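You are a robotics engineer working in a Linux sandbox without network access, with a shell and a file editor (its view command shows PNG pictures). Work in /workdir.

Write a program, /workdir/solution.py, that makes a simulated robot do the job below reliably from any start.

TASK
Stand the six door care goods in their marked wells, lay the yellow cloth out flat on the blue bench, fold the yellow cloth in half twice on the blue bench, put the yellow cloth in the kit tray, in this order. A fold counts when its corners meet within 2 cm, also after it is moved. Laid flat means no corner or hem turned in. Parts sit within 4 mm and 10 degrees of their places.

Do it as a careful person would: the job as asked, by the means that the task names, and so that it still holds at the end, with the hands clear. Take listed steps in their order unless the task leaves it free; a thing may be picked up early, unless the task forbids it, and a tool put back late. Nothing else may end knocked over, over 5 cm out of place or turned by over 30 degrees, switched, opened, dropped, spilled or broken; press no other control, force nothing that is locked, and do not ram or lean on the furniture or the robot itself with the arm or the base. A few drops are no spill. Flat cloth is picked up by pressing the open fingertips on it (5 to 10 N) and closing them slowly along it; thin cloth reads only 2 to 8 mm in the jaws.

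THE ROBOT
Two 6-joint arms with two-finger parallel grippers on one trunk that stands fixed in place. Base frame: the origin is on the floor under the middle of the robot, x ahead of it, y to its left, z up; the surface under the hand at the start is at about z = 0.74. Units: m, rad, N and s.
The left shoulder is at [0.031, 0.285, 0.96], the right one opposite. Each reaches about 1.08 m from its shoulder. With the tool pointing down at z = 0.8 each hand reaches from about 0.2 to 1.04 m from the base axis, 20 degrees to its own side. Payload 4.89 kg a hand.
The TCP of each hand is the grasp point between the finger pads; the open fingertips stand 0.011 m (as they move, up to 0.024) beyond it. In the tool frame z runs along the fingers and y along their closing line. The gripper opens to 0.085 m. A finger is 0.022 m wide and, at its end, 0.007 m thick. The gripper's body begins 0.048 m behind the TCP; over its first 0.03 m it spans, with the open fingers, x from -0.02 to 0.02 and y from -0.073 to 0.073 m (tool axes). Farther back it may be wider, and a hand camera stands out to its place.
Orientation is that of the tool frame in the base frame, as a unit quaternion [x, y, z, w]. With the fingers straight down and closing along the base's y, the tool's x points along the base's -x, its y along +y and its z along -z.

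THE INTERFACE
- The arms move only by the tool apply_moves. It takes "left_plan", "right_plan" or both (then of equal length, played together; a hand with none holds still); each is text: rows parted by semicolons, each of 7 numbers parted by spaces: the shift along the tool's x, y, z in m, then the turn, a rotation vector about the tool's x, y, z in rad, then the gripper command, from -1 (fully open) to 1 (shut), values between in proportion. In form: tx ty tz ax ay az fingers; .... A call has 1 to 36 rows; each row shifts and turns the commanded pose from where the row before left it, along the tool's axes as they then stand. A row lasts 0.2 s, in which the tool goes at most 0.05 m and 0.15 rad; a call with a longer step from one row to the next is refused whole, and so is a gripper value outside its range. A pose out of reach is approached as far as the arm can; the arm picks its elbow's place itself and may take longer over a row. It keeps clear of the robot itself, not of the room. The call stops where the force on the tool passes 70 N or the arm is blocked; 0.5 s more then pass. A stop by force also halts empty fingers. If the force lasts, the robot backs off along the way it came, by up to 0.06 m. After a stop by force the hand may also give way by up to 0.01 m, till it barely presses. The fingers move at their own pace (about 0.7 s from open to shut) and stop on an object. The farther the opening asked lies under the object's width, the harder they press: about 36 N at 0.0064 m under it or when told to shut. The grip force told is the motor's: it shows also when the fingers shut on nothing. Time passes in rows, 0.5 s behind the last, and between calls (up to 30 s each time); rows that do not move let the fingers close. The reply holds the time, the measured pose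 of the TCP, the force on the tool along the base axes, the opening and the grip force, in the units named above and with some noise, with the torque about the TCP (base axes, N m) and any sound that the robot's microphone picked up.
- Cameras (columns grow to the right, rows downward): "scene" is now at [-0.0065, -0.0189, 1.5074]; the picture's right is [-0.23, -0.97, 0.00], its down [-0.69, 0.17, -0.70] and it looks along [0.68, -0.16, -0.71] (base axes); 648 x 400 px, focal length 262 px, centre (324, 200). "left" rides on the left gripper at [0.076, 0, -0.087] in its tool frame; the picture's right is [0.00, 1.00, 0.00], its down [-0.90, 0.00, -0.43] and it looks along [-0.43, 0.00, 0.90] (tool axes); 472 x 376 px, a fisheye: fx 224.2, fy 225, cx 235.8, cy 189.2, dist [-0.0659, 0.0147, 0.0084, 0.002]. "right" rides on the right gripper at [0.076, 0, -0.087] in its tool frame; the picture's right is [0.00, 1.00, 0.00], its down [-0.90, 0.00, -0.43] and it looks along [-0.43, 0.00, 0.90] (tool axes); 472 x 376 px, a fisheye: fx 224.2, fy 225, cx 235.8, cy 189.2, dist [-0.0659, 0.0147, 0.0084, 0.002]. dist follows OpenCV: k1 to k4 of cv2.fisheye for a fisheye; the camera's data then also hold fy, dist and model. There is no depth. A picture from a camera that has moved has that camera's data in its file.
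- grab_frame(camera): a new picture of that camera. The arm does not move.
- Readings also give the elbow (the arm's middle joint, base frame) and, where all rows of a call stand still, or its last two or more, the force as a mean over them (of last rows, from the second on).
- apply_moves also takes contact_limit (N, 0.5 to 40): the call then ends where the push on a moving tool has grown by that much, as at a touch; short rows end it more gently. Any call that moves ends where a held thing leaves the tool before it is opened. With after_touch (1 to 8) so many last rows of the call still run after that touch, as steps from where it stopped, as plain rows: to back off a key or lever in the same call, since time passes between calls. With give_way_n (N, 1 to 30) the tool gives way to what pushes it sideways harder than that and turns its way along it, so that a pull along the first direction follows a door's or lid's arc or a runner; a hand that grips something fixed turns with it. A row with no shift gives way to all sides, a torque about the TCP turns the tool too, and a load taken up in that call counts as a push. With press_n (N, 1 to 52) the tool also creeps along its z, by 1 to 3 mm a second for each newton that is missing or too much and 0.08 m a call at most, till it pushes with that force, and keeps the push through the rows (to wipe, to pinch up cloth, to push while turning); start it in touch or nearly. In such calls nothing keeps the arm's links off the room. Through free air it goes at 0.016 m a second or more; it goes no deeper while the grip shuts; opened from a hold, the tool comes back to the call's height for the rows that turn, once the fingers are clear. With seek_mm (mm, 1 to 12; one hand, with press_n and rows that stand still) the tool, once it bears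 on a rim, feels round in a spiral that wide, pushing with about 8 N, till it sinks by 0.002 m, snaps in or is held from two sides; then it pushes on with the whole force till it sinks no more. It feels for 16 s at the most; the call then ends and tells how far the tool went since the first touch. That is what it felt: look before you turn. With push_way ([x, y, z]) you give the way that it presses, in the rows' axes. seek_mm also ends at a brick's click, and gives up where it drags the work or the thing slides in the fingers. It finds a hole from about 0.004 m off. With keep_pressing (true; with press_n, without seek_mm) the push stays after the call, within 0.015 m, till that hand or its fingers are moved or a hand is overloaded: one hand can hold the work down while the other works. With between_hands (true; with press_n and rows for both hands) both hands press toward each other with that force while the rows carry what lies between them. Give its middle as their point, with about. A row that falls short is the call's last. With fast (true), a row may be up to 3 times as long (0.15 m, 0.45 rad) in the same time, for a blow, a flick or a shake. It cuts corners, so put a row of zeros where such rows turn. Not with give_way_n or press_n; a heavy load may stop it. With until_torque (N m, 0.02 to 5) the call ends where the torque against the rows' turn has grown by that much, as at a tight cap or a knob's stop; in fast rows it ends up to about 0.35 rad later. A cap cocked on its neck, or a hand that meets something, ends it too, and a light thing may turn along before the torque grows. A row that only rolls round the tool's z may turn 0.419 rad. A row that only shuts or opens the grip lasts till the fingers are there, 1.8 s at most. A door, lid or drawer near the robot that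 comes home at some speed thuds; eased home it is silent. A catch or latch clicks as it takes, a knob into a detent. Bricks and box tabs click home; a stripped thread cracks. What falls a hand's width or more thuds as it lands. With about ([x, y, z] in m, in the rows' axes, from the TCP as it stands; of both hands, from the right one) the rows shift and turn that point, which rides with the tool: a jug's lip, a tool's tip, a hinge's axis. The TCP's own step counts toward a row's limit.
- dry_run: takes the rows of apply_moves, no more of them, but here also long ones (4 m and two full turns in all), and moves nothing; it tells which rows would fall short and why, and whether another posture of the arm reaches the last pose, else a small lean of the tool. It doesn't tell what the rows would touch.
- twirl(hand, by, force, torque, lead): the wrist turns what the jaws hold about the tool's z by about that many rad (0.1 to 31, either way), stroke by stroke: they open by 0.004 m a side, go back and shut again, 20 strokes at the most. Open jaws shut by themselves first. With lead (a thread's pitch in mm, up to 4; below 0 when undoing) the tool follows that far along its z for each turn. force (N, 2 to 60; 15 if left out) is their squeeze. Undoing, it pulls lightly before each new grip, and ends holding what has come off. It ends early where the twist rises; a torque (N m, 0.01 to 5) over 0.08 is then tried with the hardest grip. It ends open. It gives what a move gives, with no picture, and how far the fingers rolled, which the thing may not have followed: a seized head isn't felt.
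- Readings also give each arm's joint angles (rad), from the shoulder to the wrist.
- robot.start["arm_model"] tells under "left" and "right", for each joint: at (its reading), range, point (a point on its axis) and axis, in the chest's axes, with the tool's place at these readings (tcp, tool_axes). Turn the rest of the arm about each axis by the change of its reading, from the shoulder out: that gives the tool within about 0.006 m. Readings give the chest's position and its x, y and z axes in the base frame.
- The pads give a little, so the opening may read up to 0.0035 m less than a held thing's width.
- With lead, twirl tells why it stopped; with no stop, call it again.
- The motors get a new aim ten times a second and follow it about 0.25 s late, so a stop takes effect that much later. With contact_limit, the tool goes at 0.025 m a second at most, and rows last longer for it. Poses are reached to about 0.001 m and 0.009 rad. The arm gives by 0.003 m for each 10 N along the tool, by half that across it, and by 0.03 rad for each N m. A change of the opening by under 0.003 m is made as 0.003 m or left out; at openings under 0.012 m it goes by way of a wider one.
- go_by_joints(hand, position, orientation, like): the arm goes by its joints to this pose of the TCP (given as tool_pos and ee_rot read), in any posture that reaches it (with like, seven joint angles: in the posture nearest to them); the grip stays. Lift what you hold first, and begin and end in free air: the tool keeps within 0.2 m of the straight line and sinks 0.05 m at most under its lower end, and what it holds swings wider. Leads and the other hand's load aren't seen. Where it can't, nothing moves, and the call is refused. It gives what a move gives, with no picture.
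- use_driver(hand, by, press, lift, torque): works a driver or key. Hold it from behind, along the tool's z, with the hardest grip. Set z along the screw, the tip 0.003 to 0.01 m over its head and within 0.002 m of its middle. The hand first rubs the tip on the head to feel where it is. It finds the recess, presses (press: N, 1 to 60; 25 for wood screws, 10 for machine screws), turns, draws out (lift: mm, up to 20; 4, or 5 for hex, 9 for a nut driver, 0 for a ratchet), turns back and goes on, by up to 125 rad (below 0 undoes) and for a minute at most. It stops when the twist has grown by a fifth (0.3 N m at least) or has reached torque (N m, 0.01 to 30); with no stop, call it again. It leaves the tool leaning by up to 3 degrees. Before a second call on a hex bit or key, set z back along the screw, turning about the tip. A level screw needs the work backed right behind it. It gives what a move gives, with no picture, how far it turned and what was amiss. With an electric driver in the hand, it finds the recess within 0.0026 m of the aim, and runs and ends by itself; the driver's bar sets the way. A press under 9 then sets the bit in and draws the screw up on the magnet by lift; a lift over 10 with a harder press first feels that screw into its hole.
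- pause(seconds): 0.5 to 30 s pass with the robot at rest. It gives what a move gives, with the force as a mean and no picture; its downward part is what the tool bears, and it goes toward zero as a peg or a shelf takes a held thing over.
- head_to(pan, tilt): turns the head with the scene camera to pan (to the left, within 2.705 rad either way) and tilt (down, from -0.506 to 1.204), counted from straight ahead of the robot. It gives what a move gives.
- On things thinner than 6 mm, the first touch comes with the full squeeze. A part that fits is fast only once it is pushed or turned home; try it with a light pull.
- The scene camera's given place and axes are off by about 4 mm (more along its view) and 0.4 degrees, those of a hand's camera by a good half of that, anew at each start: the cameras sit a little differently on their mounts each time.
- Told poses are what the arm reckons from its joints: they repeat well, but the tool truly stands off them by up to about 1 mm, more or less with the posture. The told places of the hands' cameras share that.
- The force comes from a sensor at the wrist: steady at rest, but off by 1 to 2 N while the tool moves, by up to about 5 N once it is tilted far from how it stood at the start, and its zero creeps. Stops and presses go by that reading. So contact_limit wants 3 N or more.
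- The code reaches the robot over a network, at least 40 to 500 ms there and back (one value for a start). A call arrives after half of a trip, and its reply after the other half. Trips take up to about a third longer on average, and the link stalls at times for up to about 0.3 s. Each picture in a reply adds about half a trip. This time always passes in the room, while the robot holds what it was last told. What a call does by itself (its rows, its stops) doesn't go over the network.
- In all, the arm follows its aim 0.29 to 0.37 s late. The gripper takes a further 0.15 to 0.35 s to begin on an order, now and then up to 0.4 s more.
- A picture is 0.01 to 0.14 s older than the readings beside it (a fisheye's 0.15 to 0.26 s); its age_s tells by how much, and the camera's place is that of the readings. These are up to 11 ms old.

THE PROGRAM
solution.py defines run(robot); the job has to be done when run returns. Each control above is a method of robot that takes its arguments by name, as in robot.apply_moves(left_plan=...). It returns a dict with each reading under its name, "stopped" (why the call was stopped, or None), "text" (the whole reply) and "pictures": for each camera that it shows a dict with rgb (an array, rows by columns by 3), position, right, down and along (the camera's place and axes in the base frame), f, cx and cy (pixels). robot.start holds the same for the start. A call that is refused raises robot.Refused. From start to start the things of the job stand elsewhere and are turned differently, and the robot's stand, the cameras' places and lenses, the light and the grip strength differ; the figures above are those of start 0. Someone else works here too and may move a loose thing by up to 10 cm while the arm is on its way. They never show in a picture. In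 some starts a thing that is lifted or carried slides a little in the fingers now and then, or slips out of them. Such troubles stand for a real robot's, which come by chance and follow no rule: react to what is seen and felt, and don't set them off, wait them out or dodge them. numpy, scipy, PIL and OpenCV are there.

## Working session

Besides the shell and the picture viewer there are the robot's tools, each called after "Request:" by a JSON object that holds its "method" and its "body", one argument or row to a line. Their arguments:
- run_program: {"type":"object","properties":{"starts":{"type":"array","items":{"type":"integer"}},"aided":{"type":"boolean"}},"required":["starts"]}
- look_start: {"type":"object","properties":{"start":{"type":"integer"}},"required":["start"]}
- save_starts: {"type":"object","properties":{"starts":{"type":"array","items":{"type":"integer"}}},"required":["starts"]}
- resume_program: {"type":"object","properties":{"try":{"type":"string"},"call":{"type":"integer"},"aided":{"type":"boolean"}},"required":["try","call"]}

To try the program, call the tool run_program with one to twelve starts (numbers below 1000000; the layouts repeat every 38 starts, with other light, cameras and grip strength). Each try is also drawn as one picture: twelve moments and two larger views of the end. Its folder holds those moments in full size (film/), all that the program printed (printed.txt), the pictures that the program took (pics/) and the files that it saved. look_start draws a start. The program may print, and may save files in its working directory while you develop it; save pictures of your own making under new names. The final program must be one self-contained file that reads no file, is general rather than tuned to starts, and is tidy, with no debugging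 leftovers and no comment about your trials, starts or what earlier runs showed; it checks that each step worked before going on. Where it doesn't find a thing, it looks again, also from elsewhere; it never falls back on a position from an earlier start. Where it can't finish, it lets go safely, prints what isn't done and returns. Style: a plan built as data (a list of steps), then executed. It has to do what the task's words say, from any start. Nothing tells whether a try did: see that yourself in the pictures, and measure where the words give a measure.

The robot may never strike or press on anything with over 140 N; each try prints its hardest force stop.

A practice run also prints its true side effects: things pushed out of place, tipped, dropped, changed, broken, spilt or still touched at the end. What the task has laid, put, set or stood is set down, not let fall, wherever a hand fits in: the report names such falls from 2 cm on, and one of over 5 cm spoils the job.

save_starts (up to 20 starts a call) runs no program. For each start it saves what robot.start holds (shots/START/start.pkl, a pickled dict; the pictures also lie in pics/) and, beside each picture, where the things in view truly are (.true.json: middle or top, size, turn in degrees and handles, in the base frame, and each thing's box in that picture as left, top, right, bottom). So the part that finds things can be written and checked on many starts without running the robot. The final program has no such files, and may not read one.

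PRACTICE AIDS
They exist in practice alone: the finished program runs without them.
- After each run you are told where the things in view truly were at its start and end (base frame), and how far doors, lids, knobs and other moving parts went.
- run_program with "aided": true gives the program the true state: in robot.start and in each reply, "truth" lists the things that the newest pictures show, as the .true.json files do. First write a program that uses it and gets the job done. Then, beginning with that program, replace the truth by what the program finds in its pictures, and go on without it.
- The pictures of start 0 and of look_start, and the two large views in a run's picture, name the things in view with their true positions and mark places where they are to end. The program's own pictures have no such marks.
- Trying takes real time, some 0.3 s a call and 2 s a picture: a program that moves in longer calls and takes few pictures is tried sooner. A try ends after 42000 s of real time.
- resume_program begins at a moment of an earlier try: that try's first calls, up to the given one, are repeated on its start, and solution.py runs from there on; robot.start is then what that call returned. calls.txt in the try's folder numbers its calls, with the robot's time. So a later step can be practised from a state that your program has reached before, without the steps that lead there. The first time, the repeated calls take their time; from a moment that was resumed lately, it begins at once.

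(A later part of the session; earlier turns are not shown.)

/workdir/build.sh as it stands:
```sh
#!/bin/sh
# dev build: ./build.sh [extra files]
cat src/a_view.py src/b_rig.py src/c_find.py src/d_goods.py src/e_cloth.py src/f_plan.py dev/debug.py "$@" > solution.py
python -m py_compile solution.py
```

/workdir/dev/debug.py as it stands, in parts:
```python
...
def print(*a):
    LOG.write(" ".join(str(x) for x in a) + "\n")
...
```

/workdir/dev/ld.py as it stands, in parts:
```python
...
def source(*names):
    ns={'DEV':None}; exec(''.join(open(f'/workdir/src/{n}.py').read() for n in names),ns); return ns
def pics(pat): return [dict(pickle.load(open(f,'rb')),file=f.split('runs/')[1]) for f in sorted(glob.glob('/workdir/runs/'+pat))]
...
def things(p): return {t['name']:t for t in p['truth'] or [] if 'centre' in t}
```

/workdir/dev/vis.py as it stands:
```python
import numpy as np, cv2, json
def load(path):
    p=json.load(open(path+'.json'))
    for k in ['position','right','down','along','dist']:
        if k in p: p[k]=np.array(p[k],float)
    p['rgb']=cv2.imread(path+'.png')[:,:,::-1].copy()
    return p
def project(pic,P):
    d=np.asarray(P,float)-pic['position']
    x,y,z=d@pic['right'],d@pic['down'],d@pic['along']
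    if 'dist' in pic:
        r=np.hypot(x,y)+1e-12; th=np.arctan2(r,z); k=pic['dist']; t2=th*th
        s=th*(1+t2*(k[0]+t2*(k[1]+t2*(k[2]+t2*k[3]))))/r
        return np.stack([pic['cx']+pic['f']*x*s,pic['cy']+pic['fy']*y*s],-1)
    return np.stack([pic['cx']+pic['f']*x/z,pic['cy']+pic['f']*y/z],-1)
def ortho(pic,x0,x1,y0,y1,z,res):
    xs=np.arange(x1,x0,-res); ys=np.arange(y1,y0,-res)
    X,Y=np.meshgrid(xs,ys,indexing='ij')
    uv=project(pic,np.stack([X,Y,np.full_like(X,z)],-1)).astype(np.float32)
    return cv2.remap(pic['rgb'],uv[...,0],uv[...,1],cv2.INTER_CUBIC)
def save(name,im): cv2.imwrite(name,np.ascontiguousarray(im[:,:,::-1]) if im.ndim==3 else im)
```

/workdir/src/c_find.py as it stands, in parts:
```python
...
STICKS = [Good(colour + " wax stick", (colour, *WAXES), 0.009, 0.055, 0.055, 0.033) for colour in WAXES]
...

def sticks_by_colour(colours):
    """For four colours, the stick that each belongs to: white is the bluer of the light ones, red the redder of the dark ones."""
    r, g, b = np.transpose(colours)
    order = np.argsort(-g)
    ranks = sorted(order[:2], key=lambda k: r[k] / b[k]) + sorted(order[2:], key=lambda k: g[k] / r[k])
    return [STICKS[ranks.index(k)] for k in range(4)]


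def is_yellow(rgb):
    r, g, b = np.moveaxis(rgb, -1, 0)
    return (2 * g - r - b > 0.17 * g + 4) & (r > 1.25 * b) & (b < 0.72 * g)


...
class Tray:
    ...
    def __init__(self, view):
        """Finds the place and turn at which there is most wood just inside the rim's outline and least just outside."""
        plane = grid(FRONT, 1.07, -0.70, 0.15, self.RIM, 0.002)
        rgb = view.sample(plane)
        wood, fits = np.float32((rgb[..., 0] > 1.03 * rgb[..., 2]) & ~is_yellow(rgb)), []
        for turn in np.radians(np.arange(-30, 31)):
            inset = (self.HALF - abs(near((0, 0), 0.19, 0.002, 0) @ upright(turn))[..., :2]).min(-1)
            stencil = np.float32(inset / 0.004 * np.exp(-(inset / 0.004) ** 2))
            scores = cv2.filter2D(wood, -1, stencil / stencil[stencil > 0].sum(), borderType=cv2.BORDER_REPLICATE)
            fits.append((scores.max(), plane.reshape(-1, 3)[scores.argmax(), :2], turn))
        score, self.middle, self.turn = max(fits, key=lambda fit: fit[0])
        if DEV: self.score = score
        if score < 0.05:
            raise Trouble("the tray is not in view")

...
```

```bash
cd /workdir; export OMP_NUM_THREADS=1; sed -i 's/if score < 0.05:/if score < 0.37:/' src/c_find.py; cat dev/ld.py; cat > dev/stickc.py <<'E'
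import sys; sys.path.insert(0,'/workdir/dev')
from ld import *
import glob
n=source('a_view','b_rig','c_find','d_goods','e_cloth'); n['DEV']=1
def expose(p,g): return dict(p,rgb=np.clip(p['rgb'][...,:3]*g,0,255).astype(np.uint8))
for d in sorted(glob.glob('/workdir/runs/02[247]_start*')):
    P=pics(d.split('/')[-1]+'/d*_goods_left.pkl')[:6]
    if len(P)<6: continue
    T={}
    for p in P: T.update(things(p))
    out=[]
    for g in (1,1.3,1.6,0.7):
        views=[n['View'](expose(p,g)) for p in P]
        cols=[n['stick_colour'](views,n['at'](T[s.name]['centre'],.74)) for s in n['STICKS']]
        out.append(''.join(k.name[:2] for k in n['sticks_by_colour'](cols)))
        if g==1: c=np.round(cols).astype(int).tolist()
    print(d[-11:],['ok' if o=='whberebr' else o for o in out],c)
E
python dev/stickc.py
```

```text
import sys,glob,pickle,os,numpy as np
sys.path.insert(0,'/workdir/dev')
from vis import ortho,save
np.set_printoptions(precision=4,suppress=True,linewidth=220)
def source(*names):
    ns={'DEV':None}; exec(''.join(open(f'/workdir/src/{n}.py').read() for n in names),ns); return ns
def pics(pat): return [dict(pickle.load(open(f,'rb')),file=f.split('runs/')[1]) for f in sorted(glob.glob('/workdir/runs/'+pat))]
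def starts(run): return sorted(int(d.split('start')[-1]) for d in glob.glob(f'/workdir/runs/{run}_start*'))
def things(p): return {t['name']:t for t in p['truth'] or [] if 'centre' in t}
/022_start0 ['ok', 'ok', 'ok', 'ok'] [[199, 200, 200], [187, 186, 141], [170, 69, 61], [78, 57, 51]]
022_start15 ['ok', 'ok', 'ok', 'ok'] [[206, 204, 204], [184, 157, 113], [131, 51, 50], [59, 43, 42]]
022_start17 ['ok', 'ok', 'ok', 'ok'] [[206, 204, 201], [145, 115, 77], [164, 71, 66], [69, 46, 47]]
022_start18 ['ok', 'ok', 'ok', 'ok'] [[191, 191, 191], [191, 191, 152], [167, 66, 57], [96, 72, 67]]
022_start19 ['ok', 'ok', 'ok', 'ok'] [[167, 168, 168], [181, 148, 101], [149, 56, 52], [66, 46, 42]]
022_start20 ['ok', 'ok', 'ok', 'ok'] [[187, 187, 184], [117, 92, 62], [109, 41, 39], [71, 48, 47]]
022_start22 ['ok', 'ok', 'ok', 'ok'] [[128, 130, 131], [167, 136, 89], [98, 43, 44], [59, 44, 41]]
022_start23 ['ok', 'ok', 'ok', 'ok'] [[204, 201, 197], [144, 115, 78], [118, 43, 38], [62, 43, 38]]
022_start28 ['ok', 'ok', 'ok', 'ok'] [[210, 206, 200], [135, 112, 77], [132, 49, 45], [61, 42, 38]]
022_start30 ['ok', 'ok', 'ok', 'ok'] [[170, 170, 170], [168, 165, 119], [110, 45, 40], [77, 56, 49]]
022_start33 ['ok', 'ok', 'ok', 'ok'] [[178, 179, 183], [171, 143, 97], [107, 43, 42], [66, 46, 40]]
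/022_start5 ['ok', 'ok', 'ok', 'ok'] [[223, 222, 223], [185, 156, 106], [125, 48, 46], [73, 49, 40]]
/024_start0 ['ok', 'ok', 'ok', 'ok'] [[215, 215, 215], [204, 198, 141], [171, 68, 60], [77, 55, 50]]
/024_start1 ['ok', 'ok', 'ok', 'ok'] [[127, 126, 128], [179, 177, 120], [156, 64, 54], [92, 72, 67]]
024_start16 ['ok', 'ok', 'ok', 'ok'] [[197, 197, 195], [185, 156, 111], [125, 49, 43], [71, 51, 46]]
024_start17 ['ok', 'ok', 'ok', 'ok'] [[204, 201, 199], [142, 114, 77], [162, 75, 66], [64, 47, 47]]
024_start18 ['ok', 'ok', 'ok', 'ok'] [[191, 191, 191], [191, 191, 152], [167, 67, 58], [95, 72, 67]]
024_start21 ['ok', 'ok', 'ok', 'ok'] [[201, 201, 199], [179, 147, 102], [102, 45, 43], [63, 42, 40]]
024_start23 ['ok', 'ok', 'ok', 'ok'] [[207, 203, 201], [143, 116, 78], [122, 45, 39], [65, 44, 38]]
024_start28 ['ok', 'ok', 'ok', 'ok'] [[210, 208, 200], [120, 95, 64], [131, 50, 46], [60, 42, 37]]
/024_start3 ['ok', 'ok', 'ok', 'ok'] [[216, 214, 212], [126, 98, 72], [143, 56, 56], [65, 46, 45]]
024_start33 ['ok', 'ok', 'ok', 'ok'] [[178, 180, 184], [169, 141, 97], [117, 46, 44], [64, 45, 40]]
/024_start5 ['ok', 'ok', 'ok', 'ok'] [[218, 217, 219], [186, 152, 103], [123, 50, 47], [74, 50, 41]]
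/024_start7 ['ok', 'ok', 'ok', 'ok'] [[218, 218, 218], [143, 113, 75], [109, 52, 53], [75, 55, 50]]
027_start40 ['ok', 'ok', 'ok', 'ok'] [[207, 211, 215], [201, 172, 112], [130, 47, 41], [80, 57, 52]]
027_start42 ['ok', 'ok', 'ok', 'ok'] [[196, 195, 196], [191, 173, 123], [158, 66, 58], [91, 64, 55]]
027_start44 ['ok', 'ok', 'ok', 'ok'] [[151, 148, 147], [162, 131, 91], [99, 42, 44], [61, 45, 44]]
027_start46 ['ok', 'ok', 'ok', 'ok'] [[174, 177, 177], [166, 136, 92], [104, 39, 40], [61, 45, 41]]
027_start47 ['ok', 'ok', 'ok', 'ok'] [[133, 131, 131], [189, 152, 98], [122, 49, 43], [50, 38, 39]]
027_start48 ['ok', 'ok', 'ok', 'ok'] [[211, 211, 218], [199, 192, 141], [183, 81, 70], [98, 74, 68]]
027_start49 ['ok', 'ok', 'ok', 'ok'] [[157, 155, 156], [176, 140, 95], [155, 62, 54], [80, 56, 48]]
027_start50 ['ok', 'ok', 'ok', 'ok'] [[210, 208, 205], [166, 132, 87], [132, 53, 48], [69, 46, 37]]
027_start51 ['ok', 'ok', 'ok', 'ok'] [[198, 198, 198], [176, 147, 98], [126, 47, 42], [74, 52, 49]]
027_start52 ['ok', 'ok', 'ok', 'ok'] [[210, 206, 200], [121, 95, 67], [136, 51, 48], [51, 40, 41]]
027_start53 ['ok', 'ok', 'ok', 'ok'] [[209, 209, 210], [194, 163, 114], [141, 52, 46], [66, 46, 43]]
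027_start57 ['ok', 'ok', 'ok', 'ok'] [[130, 131, 130], [116, 92, 66], [136, 50, 46], [55, 41, 38]]
```

```bash
cd /workdir; export OMP_NUM_THREADS=1; python - <<'E'
p='src/c_find.py'; s=open(p).read()
a=s.index('def sticks_by_colour'); b=s.index('def is_yellow')
s=s[:a]+'''def sticks_by_colour(colours):
    """For four colours, the stick that each belongs to: the reddest, the darkest of the rest, and white is bluer than beige."""
    r, g, b = np.transpose(colours)
    red = np.argmin(g / r)
    brown, *light = sorted({0, 1, 2, 3} - {red}, key=lambda k: g[k])
    ranks = [*sorted(light, key=lambda k: r[k] / b[k]), red, brown]
    return [STICKS[ranks.index(k)] for k in range(4)]


'''+s[b:]
open(p,'w').write(s)
E
python dev/stickc.py | awk '{print $2,$3,$4,$5}' | sort | uniq -c & python dev/bright.py 245 tray | awk '{print $NF}' | uniq -c; wait; python dev/fake2.py cloth | tail -15; python dev/fake2.py goods | tail -8
```

```text
     36 ['ok', 'ok', 'ok', 'ok']
      8 whberebr
heap (0.68, -0.05) (0.68, -0.09) ARMS 0.036 [0.68, -0.04, 0.77] [0.68, -0.1, 0.77]
heap (0.68, -0.05) (0.68, -0.09) ARMS 0.034 [0.68, -0.061, 1.093] [0.68, -0.119, 1.093]
-0.23 draw_out 30
-0.23 first_fold 42
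-0.23 turn_lengthwise ARMS 0.035 [0.58, -0.119, 0.785] [0.902, -0.119, 0.785]
-0.23 turn_lengthwise ARMS 0.04 [0.58, -0.121, 0.792] [0.902, -0.121, 0.792]
-0.23 turn_lengthwise 46
-0.23 second_fold 42
-0.23 stow 37
heap (0.68, -0.05) (0.68, -0.09) ARMS 0.036 [0.68, -0.04, 0.89] [0.68, -0.1, 0.89]
heap (0.68, -0.05) (0.68, -0.09) ARMS 0.036 [0.68, -0.04, 0.77] [0.68, -0.1, 0.77]
heap (0.68, -0.05) (0.68, -0.09) ARMS 0.036 [0.68, -0.04, 0.77] [0.68, -0.1, 0.77]
heap (0.68, -0.05) (0.68, -0.09) ARMS 0.036 [0.68, -0.04, 0.77] [0.68, -0.1, 0.77]
heap (0.68, -0.05) (0.68, -0.09) ARMS 0.034 [0.68, -0.061, 1.093] [0.68, -0.119, 1.093]
side 0.605 -0.24 -0.2 ARMS 0.041 [0.645, -0.133, 0.912] [0.832, -0.188, 0.912]
-0.23 (0.62, 0.85) -3.1 JOINTleft 0.017 4 [0.573, 0.2, 0.774]
held {Good(name='white wax stick', colours=('white', 'white', 'beige', 'red', 'brown'), radius=0.009, height=0.055, body=0.055, grip=0.033, cap=0.0): array([ 0.63, -0.06,  0.74])} [[-2.967  2.967]
 [-1.658  1.955]
 [ 0.     0.   ]
 [ 0.035  2.862]
 [-1.152  4.765]
 [-2.967  2.967]
 [-3.054  3.054]]
```

```bash
cd /workdir; head -c 600 dev/keys.py; echo; cat dev/exp23.py | head -40; cat dev/rep2.py; ls runs | tail -5
```

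```text
KEYS = [5749, 6443, 5633, 6815, 6334, 6080, 5541, 5363, 6477, 6975, 5617, 5280]



def run(robot):
    job = Job(robot); rig = job.rig
    rig.mount["right"] = np.array([1.2841, 3.2097, -2.618, 1.4892, -1.8617, -0.0571]) / 1000
    rig.mount["left"] = np.array([1.1972, 3.4911, -1.7029, -1.3009, -1.2597, 0.5979]) / 1000
    try:
        pair = Pair(rig, (0.58, 0.04), (0.58, -0.23), gap=OPEN)
        pair.go({})
        for n, (x, h, lean, s) in enumerate(((0.60, 0.04, 0.6, 0.135), (0.575, 0.012, 1.15, 0.135), (0.575, -0.002, 1.4, 0.13))):
            pair.go(dict(xy=(x - 0.02, -0.095), height=h + 0.03, lean=lean), dict(xy=(x - 0.01 * n, -0.095), height=h, span=s * Y[:2]))
            tag(f"low{n}"); rig.look("left")
        pair.go(dict(xy=(0.53, -0.095), height=0.08), dict(height=0.13, lean=0.0))
    except Exception:
        print(traceback.format_exc())
import sys,glob,re,numpy as np
# rep2.py RUN : cloth stages and troubles per start
for d in sorted(glob.glob(f'/workdir/runs/{sys.argv[1]}_start*'),key=lambda d:int(d.split('start')[-1])):
    out=[]; cloth=False
    for l in open(d+'/log.txt'):
        if l.startswith('== spread'): cloth=True
        m=re.match(r'CLOTH (\S+) (\[\[.*\]\]) (\S+) (\S+)',l)
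        if m and cloth:
            t=m[1]; K=np.array(eval(m[2])); D=lambda i,j:np.linalg.norm(K[i]-K[j])*1000
            if t.startswith('fold1'):
                a=min([(D(0,3),D(1,2)),(D(0,1),D(3,2))],key=max); out.append(f"{t}:{a[0]:.0f},{a[1]:.0f}")
            elif t in ('fold2','end','gslid'):
                out.append(f"{t}:{max(D(i,j) for i in range(4) for j in range(4)):.0f}")
            elif t in ('r','gback'): out.append(f"{t}:{m[4]}")
        if re.match(r'(stand|lay|fold|turn|slide|put|find) .*: |Not done|Traceback|GIVEUP',l): out.append('<'+l.strip()[:int(sys.argv[2]) if len(sys.argv)>2 else 100]+'>')
    print(d.split('start')[-1],' '.join(out))
027_start57
028_start52
029_start48
030_start48
031_start48
```

```bash
cd /workdir; python dev/rep2.py 027 70; ./build.sh; rm -rf dev/src_032; cp -r src dev/src_032
```

```text
40 <stand good 5 of 6 in its well: the green wax tin is not in the jaws> r:0.63 r:0.98 fold1:6,5 fold1t:4,8 fold2:10 gslid:10 end:10
42 <stand good 1 of 6 in its well: the green wax tin is not in the jaws> r:0.64 r:0.99 fold1:6,8 fold1t:3,10 fold2:6 gslid:18 end:6
44 <stand good 6 of 6 in its well: the green wax tin is not in the jaws> r:0.44 r:0.84 r:0.68 <lay the cloth out flat: the cloth lies loose, not flat> r:0.99 fold1:13,5 fold1t:16,6 fold2:11 gslid:10 end:10
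46 <stand good 3 of 6 in its well: stopped in row 25 (right hand): the hel> <stand good 3 of 6 in its well: stopped in row 7 (right hand): the held> <stand good 3 of 6 in its well: stopped in row 14 (right hand): the hel> <stand good 6 of 6 in its well: stopped in row 5 (left hand): the held > <stand good 6 of 6 in its well: stopped in row 28 (right hand): the hel> <stand good 6 of 6 in its well: the white wax stick is no longer where > r:0.64 r:0.99 fold1:5,6 fold1t:1,8 fold2:7 gslid:6 end:6
47 <stand good 2 of 6 in its well: stopped in row 15 (right hand): the hel> <stand good 6 of 6 in its well: stopped in row 3 (left hand): the held > r:0.27 <lay the cloth out flat: a hand has missed the cloth or a layer of it> r:0.48 r:0.99 fold1:1,2 fold1t:5,6 fold2:5 gslid:4 end:4
48 <stand good 4 of 6 in its well: the white wax stick does not go into it> <stand good 6 of 6 in its well: stopped in row 3 (right hand): the held> r:0.63 r:0.89 r:0.8 <lay the cloth out flat: the cloth lies loose, not flat> r:1.0 r:1.0 fold1:22,5 fold1t:20,5 <fold the cloth in half again: a hand has missed the cloth or a layer o> gback:0.52 fold2:21 gslid:24 end:23
49 r:0.37 r:0.63 r:0.98 fold1:5,3 fold1t:7,3 fold2:5 gslid:5 end:5
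50 <stand good 1 of 6 in its well: stopped in row 5 (left hand): the held > <stand good 1 of 6 in its well: stopped in row 22 (right hand): the hel> <stand good 2 of 6 in its well: stopped in row 30 (right hand): the hel> r:0.63 r:0.98 fold1:7,9 fold1t:6,12 fold2:9 gslid:10 end:10
51 <stand good 3 of 6 in its well: stopped in row 4 (right hand): the held> <stand good 4 of 6 in its well: stopped in row 4 (left hand): the held > <stand good 4 of 6 in its well: stopped in row 3 (right hand): the held> r:0.81 r:1.0 fold1:5,22 fold1t:2,23 fold2:10 gslid:9 end:9
52 r:0.24 <lay the cloth out flat: stopped in row 24 (left hand): the force on th> <lay the cloth out flat: the cloth is not in view> <lay the cloth out flat: the cloth is not in view> <lay the cloth out flat: the cloth is not in view> <lay the cloth out flat: the cloth is not in view> <lay the cloth out flat: the cloth is not in view> <lay the cloth out flat: the cloth is not in view> <Not done: lay the cloth out flat; fold the cloth in half; turn the clo>
53 <stand good 5 of 6 in its well: the green wax tin is not in the jaws> r:0.23 r:0.28 r:0.22 <lay the cloth out flat: the cloth lies loose, not flat> r:0.21 r:0.45 <lay the cloth out flat: a hand has missed the cloth or a layer of it> r:0.79 r:0.98 fold1:8,8 fold1t:12,11 fold2:16 gslid:12 end:12
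57 r:0.54 r:0.99 fold1:4,11 fold1t:4,12 fold2:8 <fold the cloth in half again: the cloth lies loose, not quarter> gslid:7 end:7
```

Request:
{"method": "run_program", "body": {
  "starts": [58,60,62,63,64,65,67,68,69,70,72,73],
  "aided": true
}}

```text
start 58: the program ran to its end; ended at 959 s after 461 calls; force stops 0; side effects: none; picture: runs/032_start58/film.png
truly, at the start (base frame, m): white wax stick middle [0.742, 0.336, 0.767], turned 145.0 degrees; beige wax stick middle [0.63, 0.332, 0.767], turned 95.0 degrees; red wax stick middle [0.677, 0.357, 0.767], turned -67.0 degrees; brown wax stick middle [0.816, 0.381, 0.767], turned 94.0 degrees; door oil bottle middle [0.804, 0.081, 0.78], turned 44.0 degrees; green wax tin middle [0.719, 0.1, 0.757], turned -37.0 degrees; yellow cloth middle [0.864, -0.058, 0.756], its own corners [[0.804, 0.007, 0.741], [0.757, -0.053, 0.752], [0.95, -0.097, 0.741], [0.949, 0.017, 0.741]], 29% lying open; blue bench top [0.84, -0.08, 0.74], turned -90.0 degrees; kit tray top [0.762, -0.33, 0.746], turned -90.0 degrees; kit tray middle [0.795, -0.33, 0.755], turned -90.0 degrees; care kit leaflet middle [0.969, 0.304, 0.873], turned -90.0 degrees
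truly, at the end (base frame, m): white wax stick middle [0.902, -0.237, 0.773], turned 146.0 degrees; beige wax stick middle [0.902, -0.268, 0.773], turned 94.0 degrees; red wax stick middle [0.902, -0.299, 0.773], turned -66.0 degrees; brown wax stick middle [0.902, -0.33, 0.773], turned 94.0 degrees; door oil bottle middle [0.902, -0.367, 0.786], turned 44.0 degrees; green wax tin middle [0.9, -0.414, 0.763], turned 16.0 degrees; yellow cloth middle [0.757, -0.332, 0.749], its own corners [[0.685, -0.403, 0.748], [0.688, -0.398, 0.748], [0.686, -0.4, 0.747], [0.689, -0.403, 0.751]], 26% lying open; blue bench top [0.84, -0.08, 0.74], turned -90.0 degrees; kit tray top [0.762, -0.33, 0.746], turned -90.0 degrees; kit tray middle [0.795, -0.33, 0.755], turned -90.0 degrees; care kit leaflet middle [0.969, 0.304, 0.873], turned -90.0 degrees

start 60: the program ran to its end; ended at 803 s after 466 calls; force stops 0; side effects: none; picture: runs/032_start60/film.png
truly, at the start (base frame, m): white wax stick middle [0.652, 0.042, 0.767], turned 76.0 degrees; beige wax stick middle [0.685, 0.422, 0.767], turned -149.0 degrees; red wax stick middle [0.763, 0.09, 0.767], turned 4.0 degrees; brown wax stick middle [0.699, 0.178, 0.767], turned -63.0 degrees; door oil bottle middle [0.798, 0.294, 0.78], turned -113.0 degrees; green wax tin middle [0.707, 0.255, 0.757], turned 25.0 degrees; yellow cloth middle [0.86, -0.025, 0.757], its own corners [[0.763, 0.044, 0.741], [0.757, -0.031, 0.749], [0.95, -0.068, 0.741], [0.958, 0.046, 0.741]], 29% lying open; blue bench top [0.84, -0.08, 0.74], turned -90.0 degrees; kit tray top [0.762, -0.33, 0.746], turned -90.0 degrees; care kit leaflet middle [0.987, 0.3, 0.873], turned -90.0 degrees; kit tray middle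 [0.795, -0.33, 0.755], turned -90.0 degrees
truly, at the end (base frame, m): white wax stick middle [0.904, -0.241, 0.773], turned 75.0 degrees; beige wax stick middle [0.904, -0.272, 0.773], turned -151.0 degrees; red wax stick middle [0.904, -0.303, 0.773], turned 9.0 degrees; brown wax stick middle [0.903, -0.334, 0.773], turned -69.0 degrees; door oil bottle middle [0.903, -0.371, 0.786], turned -111.0 degrees; green wax tin middle [0.9, -0.418, 0.763], turned 25.0 degrees; yellow cloth middle [0.756, -0.333, 0.749], its own corners [[0.686, -0.403, 0.749], [0.683, -0.399, 0.748], [0.687, -0.404, 0.747], [0.687, -0.4, 0.75]], 26% lying open; blue bench top [0.84, -0.08, 0.74], turned -90.0 degrees; kit tray top [0.763, -0.332, 0.746], turned -91.0 degrees; kit tray middle [0.796, -0.333, 0.755], turned -91.0 degrees; care kit leaflet middle [0.987, 0.3, 0.873], turned -90.0 degrees

start 62: the program ran to its end; ended at 884 s after 497 calls; force stops 0; side effects: none; picture: runs/032_start62/film.png
truly, at the start (base frame, m): white wax stick middle [0.647, 0.322, 0.767], turned -137.0 degrees; beige wax stick middle [0.768, 0.382, 0.767], turned 61.0 degrees; red wax stick middle [0.81, 0.415, 0.767], turned -171.0 degrees; brown wax stick middle [0.768, 0.337, 0.767], turned -160.0 degrees; door oil bottle middle [0.671, 0.223, 0.78], turned 55.0 degrees; green wax tin middle [0.646, 0.07, 0.757], turned 119.0 degrees; yellow cloth middle [0.874, -0.09, 0.757], its own corners [[0.821, -0.016, 0.741], [0.779, -0.083, 0.756], [0.966, -0.153, 0.741], [0.917, -0.014, 0.742]], 27% lying open; blue bench top [0.84, -0.08, 0.74], turned -90.0 degrees; kit tray top [0.762, -0.33, 0.746], turned -90.0 degrees; care kit leaflet middle [0.961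, 0.298, 0.873], turned -95.0 degrees; kit tray middle [0.795, -0.33, 0.755], turned -90.0 degrees
truly, at the end (base frame, m): white wax stick middle [0.9, -0.237, 0.773], turned -141.0 degrees; beige wax stick middle [0.9, -0.268, 0.773], turned 67.0 degrees; red wax stick middle [0.9, -0.299, 0.773], turned 175.0 degrees; brown wax stick middle [0.9, -0.33, 0.773], turned -157.0 degrees; door oil bottle middle [0.9, -0.367, 0.786], turned 56.0 degrees; green wax tin middle [0.897, -0.414, 0.763], turned 117.0 degrees; yellow cloth middle [0.753, -0.334, 0.749], its own corners [[0.685, -0.405, 0.749], [0.68, -0.396, 0.747], [0.678, -0.4, 0.748], [0.683, -0.407, 0.748]], 28% lying open; blue bench top [0.84, -0.08, 0.74], turned -90.0 degrees; kit tray top [0.76, -0.33, 0.746], turned -90.0 degrees; kit tray middle [0.793, -0.33, 0.755], turned -90.0 degrees; care kit leaflet middle [0.962, 0.298, 0.873], turned -95.0 degrees

start 63: the program ran to its end; ended at 1034 s after 516 calls; force stops 0; side effects: none; picture: runs/032_start63/film.png
truly, at the start (base frame, m): white wax stick middle [0.7, 0.461, 0.767], turned -164.0 degrees; beige wax stick middle [0.856, 0.151, 0.767], turned -112.0 degrees; red wax stick middle [0.796, 0.1, 0.767], turned -91.0 degrees; brown wax stick middle [0.802, 0.146, 0.767], turned 129.0 degrees; door oil bottle middle [0.646, 0.248, 0.78], turned -14.0 degrees; green wax tin middle [0.686, 0.333, 0.757], turned -84.0 degrees; yellow cloth middle [0.849, -0.08, 0.757], its own corners [[0.789, -0.022, 0.741], [0.748, -0.074, 0.749], [0.931, -0.127, 0.741], [0.925, -0.001, 0.741]], 28% lying open; blue bench top [0.84, -0.08, 0.74], turned -90.0 degrees; kit tray top [0.762, -0.33, 0.746], turned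 -90.0 degrees; kit tray middle [0.795, -0.33, 0.755], turned -90.0 degrees
truly, at the end (base frame, m): white wax stick middle [0.901, -0.237, 0.773], turned -162.0 degrees; beige wax stick middle [0.901, -0.268, 0.773], turned -116.0 degrees; red wax stick middle [0.901, -0.299, 0.773], turned -89.0 degrees; brown wax stick middle [0.901, -0.33, 0.773], turned 133.0 degrees; door oil bottle middle [0.901, -0.367, 0.786], turned -5.0 degrees; green wax tin middle [0.898, -0.415, 0.763], turned -82.0 degrees; yellow cloth middle [0.753, -0.332, 0.749], its own corners [[0.68, -0.399, 0.748], [0.684, -0.401, 0.748], [0.684, -0.402, 0.747], [0.683, -0.399, 0.75]], 26% lying open; blue bench top [0.84, -0.08, 0.74], turned -90.0 degrees; kit tray top [0.761, -0.33, 0.746], turned -90.0 degrees; kit tray middle [0.794, -0.33, 0.755], turned -90.0 degrees; care kit leaflet middle [0.984, 0.308, 0.873], turned -91.0 degrees

start 64: the program ran to its end; ended at 867 s after 456 calls; force stops 0; side effects: none; picture: runs/032_start64/film.png
truly, at the start (base frame, m): white wax stick middle [0.715, 0.133, 0.767], turned -125.0 degrees; beige wax stick middle [0.646, 0.179, 0.767], turned -145.0 degrees; red wax stick middle [0.713, 0.319, 0.767], turned 104.0 degrees; brown wax stick middle [0.687, 0.452, 0.767], turned -77.0 degrees; door oil bottle middle [0.806, 0.299, 0.78], turned -128.0 degrees; green wax tin middle [0.655, 0.384, 0.757], turned -114.0 degrees; yellow cloth middle [0.83, -0.054, 0.758], its own corners [[0.74, -0.022, 0.741], [0.745, -0.104, 0.75], [0.924, -0.054, 0.741], [0.831, 0.033, 0.742]], 25% lying open; blue bench top [0.84, -0.08, 0.74], turned -90.0 degrees; kit tray top [0.762, -0.33, 0.746], turned -90.0 degrees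; kit tray middle [0.795, -0.33, 0.755], turned -90.0 degrees
truly, at the end (base frame, m): white wax stick middle [0.902, -0.236, 0.773], turned -122.0 degrees; beige wax stick middle [0.902, -0.267, 0.773], turned -147.0 degrees; red wax stick middle [0.902, -0.298, 0.773], turned 102.0 degrees; brown wax stick middle [0.902, -0.329, 0.773], turned -83.0 degrees; door oil bottle middle [0.902, -0.366, 0.786], turned -127.0 degrees; green wax tin middle [0.9, -0.414, 0.763], turned -117.0 degrees; yellow cloth middle [0.757, -0.331, 0.749], its own corners [[0.687, -0.402, 0.75], [0.684, -0.398, 0.751], [0.686, -0.402, 0.747], [0.688, -0.401, 0.751]], 27% lying open; blue bench top [0.84, -0.08, 0.74], turned -90.0 degrees; kit tray top [0.762, -0.329, 0.746], turned -90.0 degrees; kit tray middle [0.795, -0.329, 0.755], turned -90.0 degrees; care kit leaflet middle [0.973, 0.303, 0.873], turned -92.0 degrees

start 65: the program ran to its end; ended at 961 s after 538 calls; force stops 0; side effects: none; picture: runs/032_start65/film.png
truly, at the start (base frame, m): white wax stick middle [0.811, 0.25, 0.767], turned -149.0 degrees; beige wax stick middle [0.669, 0.294, 0.767], turned -56.0 degrees; red wax stick middle [0.661, 0.146, 0.767], turned -128.0 degrees; brown wax stick middle [0.736, 0.448, 0.767], turned -40.0 degrees; door oil bottle middle [0.822, 0.178, 0.78], turned 3.0 degrees; green wax tin middle [0.727, 0.149, 0.757], turned -30.0 degrees; yellow cloth middle [0.847, -0.071, 0.757], its own corners [[0.784, 0.017, 0.741], [0.748, -0.043, 0.748], [0.925, -0.131, 0.742], [0.91, -0.011, 0.741]], 30% lying open; blue bench top [0.84, -0.08, 0.74], turned -90.0 degrees; kit tray top [0.762, -0.33, 0.746], turned -90.0 degrees; care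 kit leaflet middle [0.985, 0.299, 0.873], turned -91.0 degrees; kit tray middle [0.795, -0.33, 0.755], turned -90.0 degrees
truly, at the end (base frame, m): white wax stick middle [0.9, -0.238, 0.773], turned -155.0 degrees; beige wax stick middle [0.9, -0.269, 0.773], turned -54.0 degrees; red wax stick middle [0.9, -0.3, 0.773], turned -130.0 degrees; brown wax stick middle [0.9, -0.331, 0.773], turned -39.0 degrees; door oil bottle middle [0.9, -0.368, 0.786], turned 1.0 degrees; green wax tin middle [0.897, -0.415, 0.763], turned -28.0 degrees; yellow cloth middle [0.757, -0.332, 0.749], its own corners [[0.685, -0.403, 0.751], [0.701, -0.391, 0.75], [0.686, -0.401, 0.747], [0.686, -0.399, 0.749]], 25% lying open; blue bench top [0.84, -0.08, 0.74], turned -90.0 degrees; kit tray top [0.76, -0.33, 0.746], turned -90.0 degrees; kit tray middle [0.793, -0.331, 0.755], turned -90.0 degrees; care kit leaflet middle [0.985, 0.299, 0.873], turned -91.0 degrees

start 67: the program ran to its end; ended at 1017 s after 577 calls; force stops 0; side effects: none; picture: runs/032_start67/film.png
truly, at the start (base frame, m): white wax stick middle [0.841, 0.135, 0.767], turned 16.0 degrees; beige wax stick middle [0.706, 0.336, 0.767], turned 126.0 degrees; red wax stick middle [0.631, 0.176, 0.767], turned 38.0 degrees; brown wax stick middle [0.823, 0.179, 0.767], turned 74.0 degrees; door oil bottle middle [0.757, 0.336, 0.78], turned 58.0 degrees; green wax tin middle [0.739, 0.447, 0.757], turned 16.0 degrees; yellow cloth middle [0.908, -0.026, 0.756], its own corners [[0.823, 0.031, 0.741], [0.81, -0.055, 0.758], [1.006, -0.06, 0.741], [0.957, 0.07, 0.741]], 29% lying open; blue bench top [0.84, -0.08, 0.74], turned -90.0 degrees; kit tray top [0.762,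 -0.33, 0.746], turned -90.0 degrees; kit tray middle [0.795, -0.33, 0.755], turned -90.0 degrees
truly, at the end (base frame, m): white wax stick middle [0.903, -0.238, 0.773], turned 9.0 degrees; beige wax stick middle [0.903, -0.269, 0.773], turned 131.0 degrees; red wax stick middle [0.903, -0.3, 0.773], turned 37.0 degrees; brown wax stick middle [0.902, -0.331, 0.773], turned 76.0 degrees; door oil bottle middle [0.902, -0.368, 0.786], turned 58.0 degrees; green wax tin middle [0.9, -0.416, 0.763], turned 8.0 degrees; yellow cloth middle [0.757, -0.332, 0.749], its own corners [[0.687, -0.406, 0.753], [0.688, -0.401, 0.747], [0.686, -0.402, 0.748], [0.688, -0.403, 0.751]], 26% lying open; blue bench top [0.84, -0.08, 0.74], turned -90.0 degrees; kit tray top [0.762, -0.331, 0.746], turned -90.0 degrees; kit tray middle [0.795, -0.331, 0.755], turned -90.0 degrees; care kit leaflet middle [0.983, 0.298, 0.873], turned -93.0 degrees

start 68: the program ran to its end; ended at 1194 s after 583 calls; force stops 0; side effects: none; picture: runs/032_start68/film.png
truly, at the start (base frame, m): white wax stick middle [0.647, 0.289, 0.767], turned -142.0 degrees; beige wax stick middle [0.722, 0.237, 0.767], turned -95.0 degrees; red wax stick middle [0.846, 0.13, 0.767], turned 133.0 degrees; brown wax stick middle [0.735, 0.33, 0.767], turned -127.0 degrees; door oil bottle middle [0.814, 0.353, 0.78], turned -24.0 degrees; green wax tin middle [0.748, 0.168, 0.757], turned 39.0 degrees; yellow cloth middle [0.853, -0.015, 0.758], its own corners [[0.768, 0.047, 0.741], [0.752, -0.029, 0.75], [0.935, -0.063, 0.741], [0.898, 0.08, 0.748]], 30% lying open; blue bench top [0.84, -0.08, 0.74], turned -90.0 degrees; kit tray top [0.762, -0.33, 0.746], turned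 -90.0 degrees; kit tray middle [0.795, -0.33, 0.755], turned -90.0 degrees; care kit leaflet middle [0.979, 0.295, 0.873], turned -90.0 degrees
truly, at the end (base frame, m): white wax stick middle [0.901, -0.237, 0.773], turned -142.0 degrees; beige wax stick middle [0.901, -0.268, 0.773], turned -98.0 degrees; red wax stick middle [0.901, -0.299, 0.773], turned 128.0 degrees; brown wax stick middle [0.901, -0.33, 0.773], turned -128.0 degrees; door oil bottle middle [0.901, -0.367, 0.786], turned 118.0 degrees; green wax tin middle [0.899, -0.414, 0.763], turned 43.0 degrees; yellow cloth middle [0.757, -0.33, 0.749], its own corners [[0.689, -0.403, 0.748], [0.687, -0.398, 0.753], [0.687, -0.399, 0.747], [0.684, -0.394, 0.748]], 26% lying open; blue bench top [0.84, -0.08, 0.74], turned -90.0 degrees; kit tray top [0.761, -0.329, 0.746], turned -90.0 degrees; kit tray middle [0.794, -0.329, 0.755], turned -90.0 degrees; care kit leaflet middle [0.979, 0.295, 0.873], turned -90.0 degrees

start 69: the program ran to its end; ended at 974 s after 509 calls; force stops 0; side effects: none; picture: runs/032_start69/film.png
truly, at the start (base frame, m): white wax stick middle [0.758, 0.448, 0.767], turned 41.0 degrees; beige wax stick middle [0.775, 0.409, 0.767], turned -103.0 degrees; red wax stick middle [0.719, 0.202, 0.767], turned -3.0 degrees; brown wax stick middle [0.855, 0.272, 0.767], turned -145.0 degrees; door oil bottle middle [0.721, 0.34, 0.78], turned 164.0 degrees; green wax tin middle [0.755, 0.135, 0.757], turned 110.0 degrees; yellow cloth middle [0.811, -0.044, 0.757], its own corners [[0.753, 0.03, 0.741], [0.703, -0.043, 0.749], [0.891, -0.089, 0.741], [0.907, 0.017, 0.741]], 30% lying open; blue bench top [0.84, -0.08, 0.74], turned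 -90.0 degrees; kit tray top [0.762, -0.33, 0.746], turned -90.0 degrees; kit tray middle [0.795, -0.33, 0.755], turned -90.0 degrees
truly, at the end (base frame, m): white wax stick middle [0.9, -0.236, 0.773], turned 44.0 degrees; beige wax stick middle [0.9, -0.266, 0.773], turned -99.0 degrees; red wax stick middle [0.9, -0.298, 0.773], turned -5.0 degrees; brown wax stick middle [0.9, -0.329, 0.773], turned -153.0 degrees; door oil bottle middle [0.9, -0.366, 0.786], turned 164.0 degrees; green wax tin middle [0.897, -0.413, 0.763], turned 116.0 degrees; yellow cloth middle [0.755, -0.333, 0.749], its own corners [[0.688, -0.405, 0.749], [0.687, -0.402, 0.747], [0.684, -0.402, 0.748], [0.686, -0.404, 0.749]], 26% lying open; blue bench top [0.84, -0.08, 0.74], turned -90.0 degrees; kit tray top [0.76, -0.328, 0.746], turned -90.0 degrees; kit tray middle [0.793, -0.328, 0.755], turned -90.0 degrees; care kit leaflet middle [0.987, 0.3, 0.873], turned -90.0 degrees

start 70: the program ran to its end; ended at 964 s after 510 calls; force stops 0; side effects: none; picture: runs/032_start70/film.png
truly, at the start (base frame, m): white wax stick middle [0.787, 0.106, 0.767], turned 51.0 degrees; beige wax stick middle [0.714, 0.165, 0.767], turned 109.0 degrees; red wax stick middle [0.808, 0.214, 0.767], turned 30.0 degrees; brown wax stick middle [0.767, 0.375, 0.767], turned -141.0 degrees; door oil bottle middle [0.706, 0.374, 0.78], turned 59.0 degrees; green wax tin middle [0.691, 0.311, 0.757], turned 65.0 degrees; yellow cloth middle [0.828, -0.05, 0.757], its own corners [[0.759, -0.002, 0.741], [0.727, -0.063, 0.75], [0.914, -0.089, 0.741], [0.836, 0.017, 0.752]], 30% lying open; blue bench top [0.84, -0.08, 0.74], turned -90.0 degrees; kit tray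 top [0.762, -0.33, 0.746], turned -90.0 degrees; kit tray middle [0.795, -0.33, 0.755], turned -90.0 degrees
truly, at the end (base frame, m): white wax stick middle [0.904, -0.238, 0.773], turned 52.0 degrees; beige wax stick middle [0.904, -0.269, 0.773], turned 110.0 degrees; red wax stick middle [0.904, -0.3, 0.773], turned 25.0 degrees; brown wax stick middle [0.903, -0.331, 0.773], turned -142.0 degrees; door oil bottle middle [0.903, -0.368, 0.786], turned 55.0 degrees; green wax tin middle [0.901, -0.415, 0.763], turned 63.0 degrees; yellow cloth middle [0.758, -0.329, 0.749], its own corners [[0.687, -0.4, 0.749], [0.692, -0.396, 0.75], [0.688, -0.401, 0.747], [0.688, -0.399, 0.748]], 26% lying open; blue bench top [0.84, -0.08, 0.74], turned -90.0 degrees; kit tray top [0.763, -0.33, 0.746], turned -90.0 degrees; kit tray middle [0.796, -0.33, 0.755], turned -90.0 degrees; care kit leaflet middle [0.966, 0.294, 0.873], turned -85.0 degrees

start 72: the program ran to its end; ended at 848 s after 473 calls; force stops 0; side effects: none; picture: runs/032_start72/film.png
truly, at the start (base frame, m): white wax stick middle [0.85, 0.197, 0.767], turned -69.0 degrees; beige wax stick middle [0.775, 0.277, 0.767], turned -51.0 degrees; red wax stick middle [0.781, 0.346, 0.767], turned 54.0 degrees; brown wax stick middle [0.834, 0.407, 0.767], turned -148.0 degrees; door oil bottle middle [0.793, 0.48, 0.78], turned -118.0 degrees; green wax tin middle [0.7, 0.231, 0.757], turned 163.0 degrees; yellow cloth middle [0.838, -0.032, 0.758], its own corners [[0.741, 0.013, 0.746], [0.749, -0.064, 0.756], [0.927, -0.053, 0.741], [0.854, 0.054, 0.741]], 27% lying open; blue bench top [0.84, -0.08, 0.74], turned -90.0 degrees; kit tray top [0.762, -0.33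, 0.746], turned -90.0 degrees; kit tray middle [0.795, -0.33, 0.755], turned -90.0 degrees; care kit leaflet middle [0.987, 0.3, 0.873], turned -90.0 degrees
truly, at the end (base frame, m): white wax stick middle [0.901, -0.235, 0.773], turned -69.0 degrees; beige wax stick middle [0.902, -0.266, 0.773], turned -51.0 degrees; red wax stick middle [0.902, -0.297, 0.773], turned 54.0 degrees; brown wax stick middle [0.901, -0.329, 0.773], turned -149.0 degrees; door oil bottle middle [0.902, -0.365, 0.786], turned -118.0 degrees; green wax tin middle [0.901, -0.412, 0.763], turned 171.0 degrees; yellow cloth middle [0.755, -0.332, 0.749], its own corners [[0.687, -0.404, 0.751], [0.686, -0.398, 0.747], [0.683, -0.402, 0.748], [0.685, -0.405, 0.749]], 27% lying open; blue bench top [0.84, -0.08, 0.74], turned -90.0 degrees; kit tray top [0.762, -0.329, 0.746], turned -90.0 degrees; kit tray middle [0.795, -0.33, 0.755], turned -90.0 degrees; care kit leaflet middle [0.987, 0.3, 0.873], turned -90.0 degrees

start 73: the program ran to its end; ended at 928 s after 508 calls; force stops 0; side effects: none; picture: runs/032_start73/film.png
truly, at the start (base frame, m): white wax stick middle [0.712, 0.469, 0.767], turned 112.0 degrees; beige wax stick middle [0.78, 0.204, 0.767], turned -93.0 degrees; red wax stick middle [0.819, 0.075, 0.767], turned 139.0 degrees; brown wax stick middle [0.731, 0.119, 0.767], turned 148.0 degrees; door oil bottle middle [0.759, 0.304, 0.78], turned 51.0 degrees; green wax tin middle [0.637, 0.419, 0.757], turned -95.0 degrees; yellow cloth middle [0.864, -0.074, 0.758], its own corners [[0.802, 0.013, 0.75], [0.772, -0.054, 0.757], [0.934, -0.142, 0.741], [0.921, -0.013, 0.745]], 28% lying open; blue bench top [0.84, -0.08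, 0.74], turned -90.0 degrees; kit tray top [0.762, -0.33, 0.746], turned -90.0 degrees; care kit leaflet middle [0.959, 0.293, 0.873], turned -92.0 degrees; kit tray middle [0.795, -0.33, 0.755], turned -90.0 degrees
truly, at the end (base frame, m): white wax stick middle [0.907, -0.237, 0.773], turned 118.0 degrees; beige wax stick middle [0.906, -0.268, 0.773], turned -106.0 degrees; red wax stick middle [0.906, -0.299, 0.773], turned 132.0 degrees; brown wax stick middle [0.906, -0.33, 0.773], turned 148.0 degrees; door oil bottle middle [0.906, -0.367, 0.786], turned 21.0 degrees; green wax tin middle [0.904, -0.415, 0.763], turned -99.0 degrees; yellow cloth middle [0.759, -0.329, 0.749], its own corners [[0.695, -0.407, 0.751], [0.689, -0.396, 0.746], [0.689, -0.398, 0.747], [0.692, -0.404, 0.748]], 27% lying open; blue bench top [0.84, -0.08, 0.74], turned -90.0 degrees; kit tray top [0.766, -0.33, 0.746], turned -90.0 degrees; kit tray middle [0.799, -0.33, 0.755], turned -90.0 degrees; care kit leaflet middle [0.959, 0.293, 0.873], turned -92.0 degrees
```

```bash
cd /workdir; python dev/rep2.py 032 110; grep -c "corner of the cloth" runs/032_*/log.txt; grep -H CLOSE runs/032_*/log.txt | sed 's/runs.032_//; s/.log.txt//'
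```

```text
58 r:0.56 r:0.95 r:1.0 fold1:4,5 fold1t:5,3 fold2:8 gslid:6 end:6
60 <stand good 4 of 6 in its well: the green wax tin is not in the jaws> r:0.32 r:0.55 r:0.98 fold1:2,6 fold1t:7,7 fold2:5 gslid:6 end:6
62 <stand good 4 of 6 in its well: stopped in row 14 (right hand): the held thing left the tool; the commanded pos> <stand good 6 of 6 in its well: stopped in row 16 (left hand): the held thing left the tool; the commanded pose> <stand good 6 of 6 in its well: the red wax stick is not in the jaws> r:0.6 r:0.98 fold1:5,10 fold1t:4,11 fold2:12 gslid:11 end:11
63 <stand good 1 of 6 in its well: stopped in row 3 (right hand): the held thing left the tool; the commanded pose> <stand good 5 of 6 in its well: stopped in row 10 (left hand): the held thing left the tool; the commanded pose> r:0.36 r:0.59 r:0.99 fold1:6,3 fold1t:3,4 fold2:6 gslid:5 end:5
64 r:0.35 r:0.5 r:0.99 fold1:4,4 fold1t:5,2 fold2:4 gslid:6 end:6
65 r:0.46 r:0.84 r:0.69 <lay the cloth out flat: the cloth does not lie flat yet> r:0.99 <fold the cloth in half: a hand has missed the cloth or a layer of it> gback:1.0 fold1:18,3 fold1t:19,3 fold2:21 gslid:20 end:20
67 <stand good 3 of 6 in its well: stopped in row 7 (left hand): the held thing left the tool; the commanded pose > <stand good 4 of 6 in its well: stopped in row 3 (right hand): the held thing left the tool; the commanded pose> r:0.5 r:0.94 r:0.98 <lay the cloth out flat: the cloth does not lie flat yet> r:1.0 fold1:4,4 fold1t:2,7 fold2:7 gslid:8 end:8
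68 <stand good 1 of 6 in its well: the green wax tin is not in the jaws> <stand good 6 of 6 in its well: stopped in row 9 (left hand): the held thing left the tool; the commanded pose > <stand good 6 of 6 in its well: stopped in row 10 (left hand): the held thing left the tool; the commanded pose> <stand good 6 of 6 in its well: stopped in row 9 (right hand): the held thing left the tool; the commanded pose> r:0.45 r:0.76 r:0.89 <lay the cloth out flat: the cloth does not lie flat yet> r:1.0 fold1:4,2 fold1t:10,2 fold2:9 gslid:10 end:10
69 <stand good 4 of 6 in its well: stopped in row 11 (right hand): the held thing left the tool; the commanded pos> <stand good 6 of 6 in its well: stopped in row 24 (right hand): the held thing left the tool; the commanded pos> r:0.72 r:0.98 fold1:2,12 fold1t:2,14 fold2:5 gslid:5 end:5
70 r:0.48 r:0.81 r:0.69 <lay the cloth out flat: the cloth does not lie flat yet> r:0.99 fold1:7,1 fold1t:10,4 fold2:9 gslid:7 end:7
72 <stand good 1 of 6 in its well: stopped in row 27 (right hand): the held thing left the tool; the commanded pos> r:0.63 r:0.98 fold1:3,10 fold1t:7,12 fold2:9 gslid:7 end:7
73 <stand good 3 of 6 in its well: stopped in row 7 (left hand): the held thing left the tool; the commanded pose > <stand good 4 of 6 in its well: stopped in row 9 (right hand): the held thing left the tool; the commanded pose> <stand good 6 of 6 in its well: stopped in row 9 (right hand): the held thing left the tool; the commanded pose> r:0.78 r:0.99 fold1:5,6 fold1t:2,9 fold2:12 gslid:13 end:13
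runs/032_start58/log.txt:0
runs/032_start60/log.txt:0
runs/032_start62/log.txt:0
runs/032_start63/log.txt:0
runs/032_start64/log.txt:0
runs/032_start65/log.txt:0
runs/032_start67/log.txt:2
runs/032_start68/log.txt:0
runs/032_start69/log.txt:0
runs/032_start70/log.txt:0
runs/032_start72/log.txt:0
runs/032_start73/log.txt:0
start58:CLOSE [[0.6037, 0.0554], [0.5964, -0.237]] [0.0036 0.0018]
start60:CLOSE [[0.612, 0.0596], [0.6134, -0.2289]] [0.0016 0.0022]
start62:CLOSE [[0.6006, 0.0529], [0.6, -0.2313]] [0.0008 0.0012]
start63:CLOSE [[0.6012, 0.0446], [0.6141, -0.2398]] [0.0011 0.0018]
start64:CLOSE [[0.6316, 0.078], [0.5963, -0.2142]] [0.0019 0.0004]
start65:CLOSE [[0.6067, 0.0401], [0.6094, -0.2404]] [0.0049 0.001 ]
start67:CLOSE [[0.6065, 0.0478], [0.5975, -0.238]] [0.0086 0.0008]
start67:CLOSE [[0.6052, 0.0484], [0.5973, -0.2379]] [0.008  0.0007]
start67:CLOSE [[0.604, 0.048], [0.5987, -0.2377]] [0.0078 0.0014]
start67:CLOSE [[0.6049, 0.0483], [0.5974, -0.238]] [0.0079 0.0007]
start67:CLOSE [[0.6016, 0.0578], [0.6015, -0.235]] [0.0007 0.0013]
start68:CLOSE [[0.6215, 0.0601], [0.6075, -0.2283]] [0.0027 0.0011]
start69:CLOSE [[0.6068, 0.0505], [0.6066, -0.2263]] [0.0031 0.0052]
start69:CLOSE [[0.6067, 0.0509], [0.6027, -0.2338]] [0.0032 0.0051]
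start70:CLOSE [[0.6248, 0.0477], [0.6063, -0.2268]] [0.0052 0.0007]
start70:CLOSE [[0.5984, 0.0819], [0.5854, -0.205]] [0.0007 0.0006]
start72:CLOSE [[0.6033, 0.055], [0.6097, -0.2262]] [0.0028 0.0014]
start73:CLOSE [[0.6067, 0.0567], [0.6103, -0.219]] [0.0034 0.0085]
start73:CLOSE [[0.6029, 0.0537], [0.6007, -0.2314]] [0.0027 0.0057]
```

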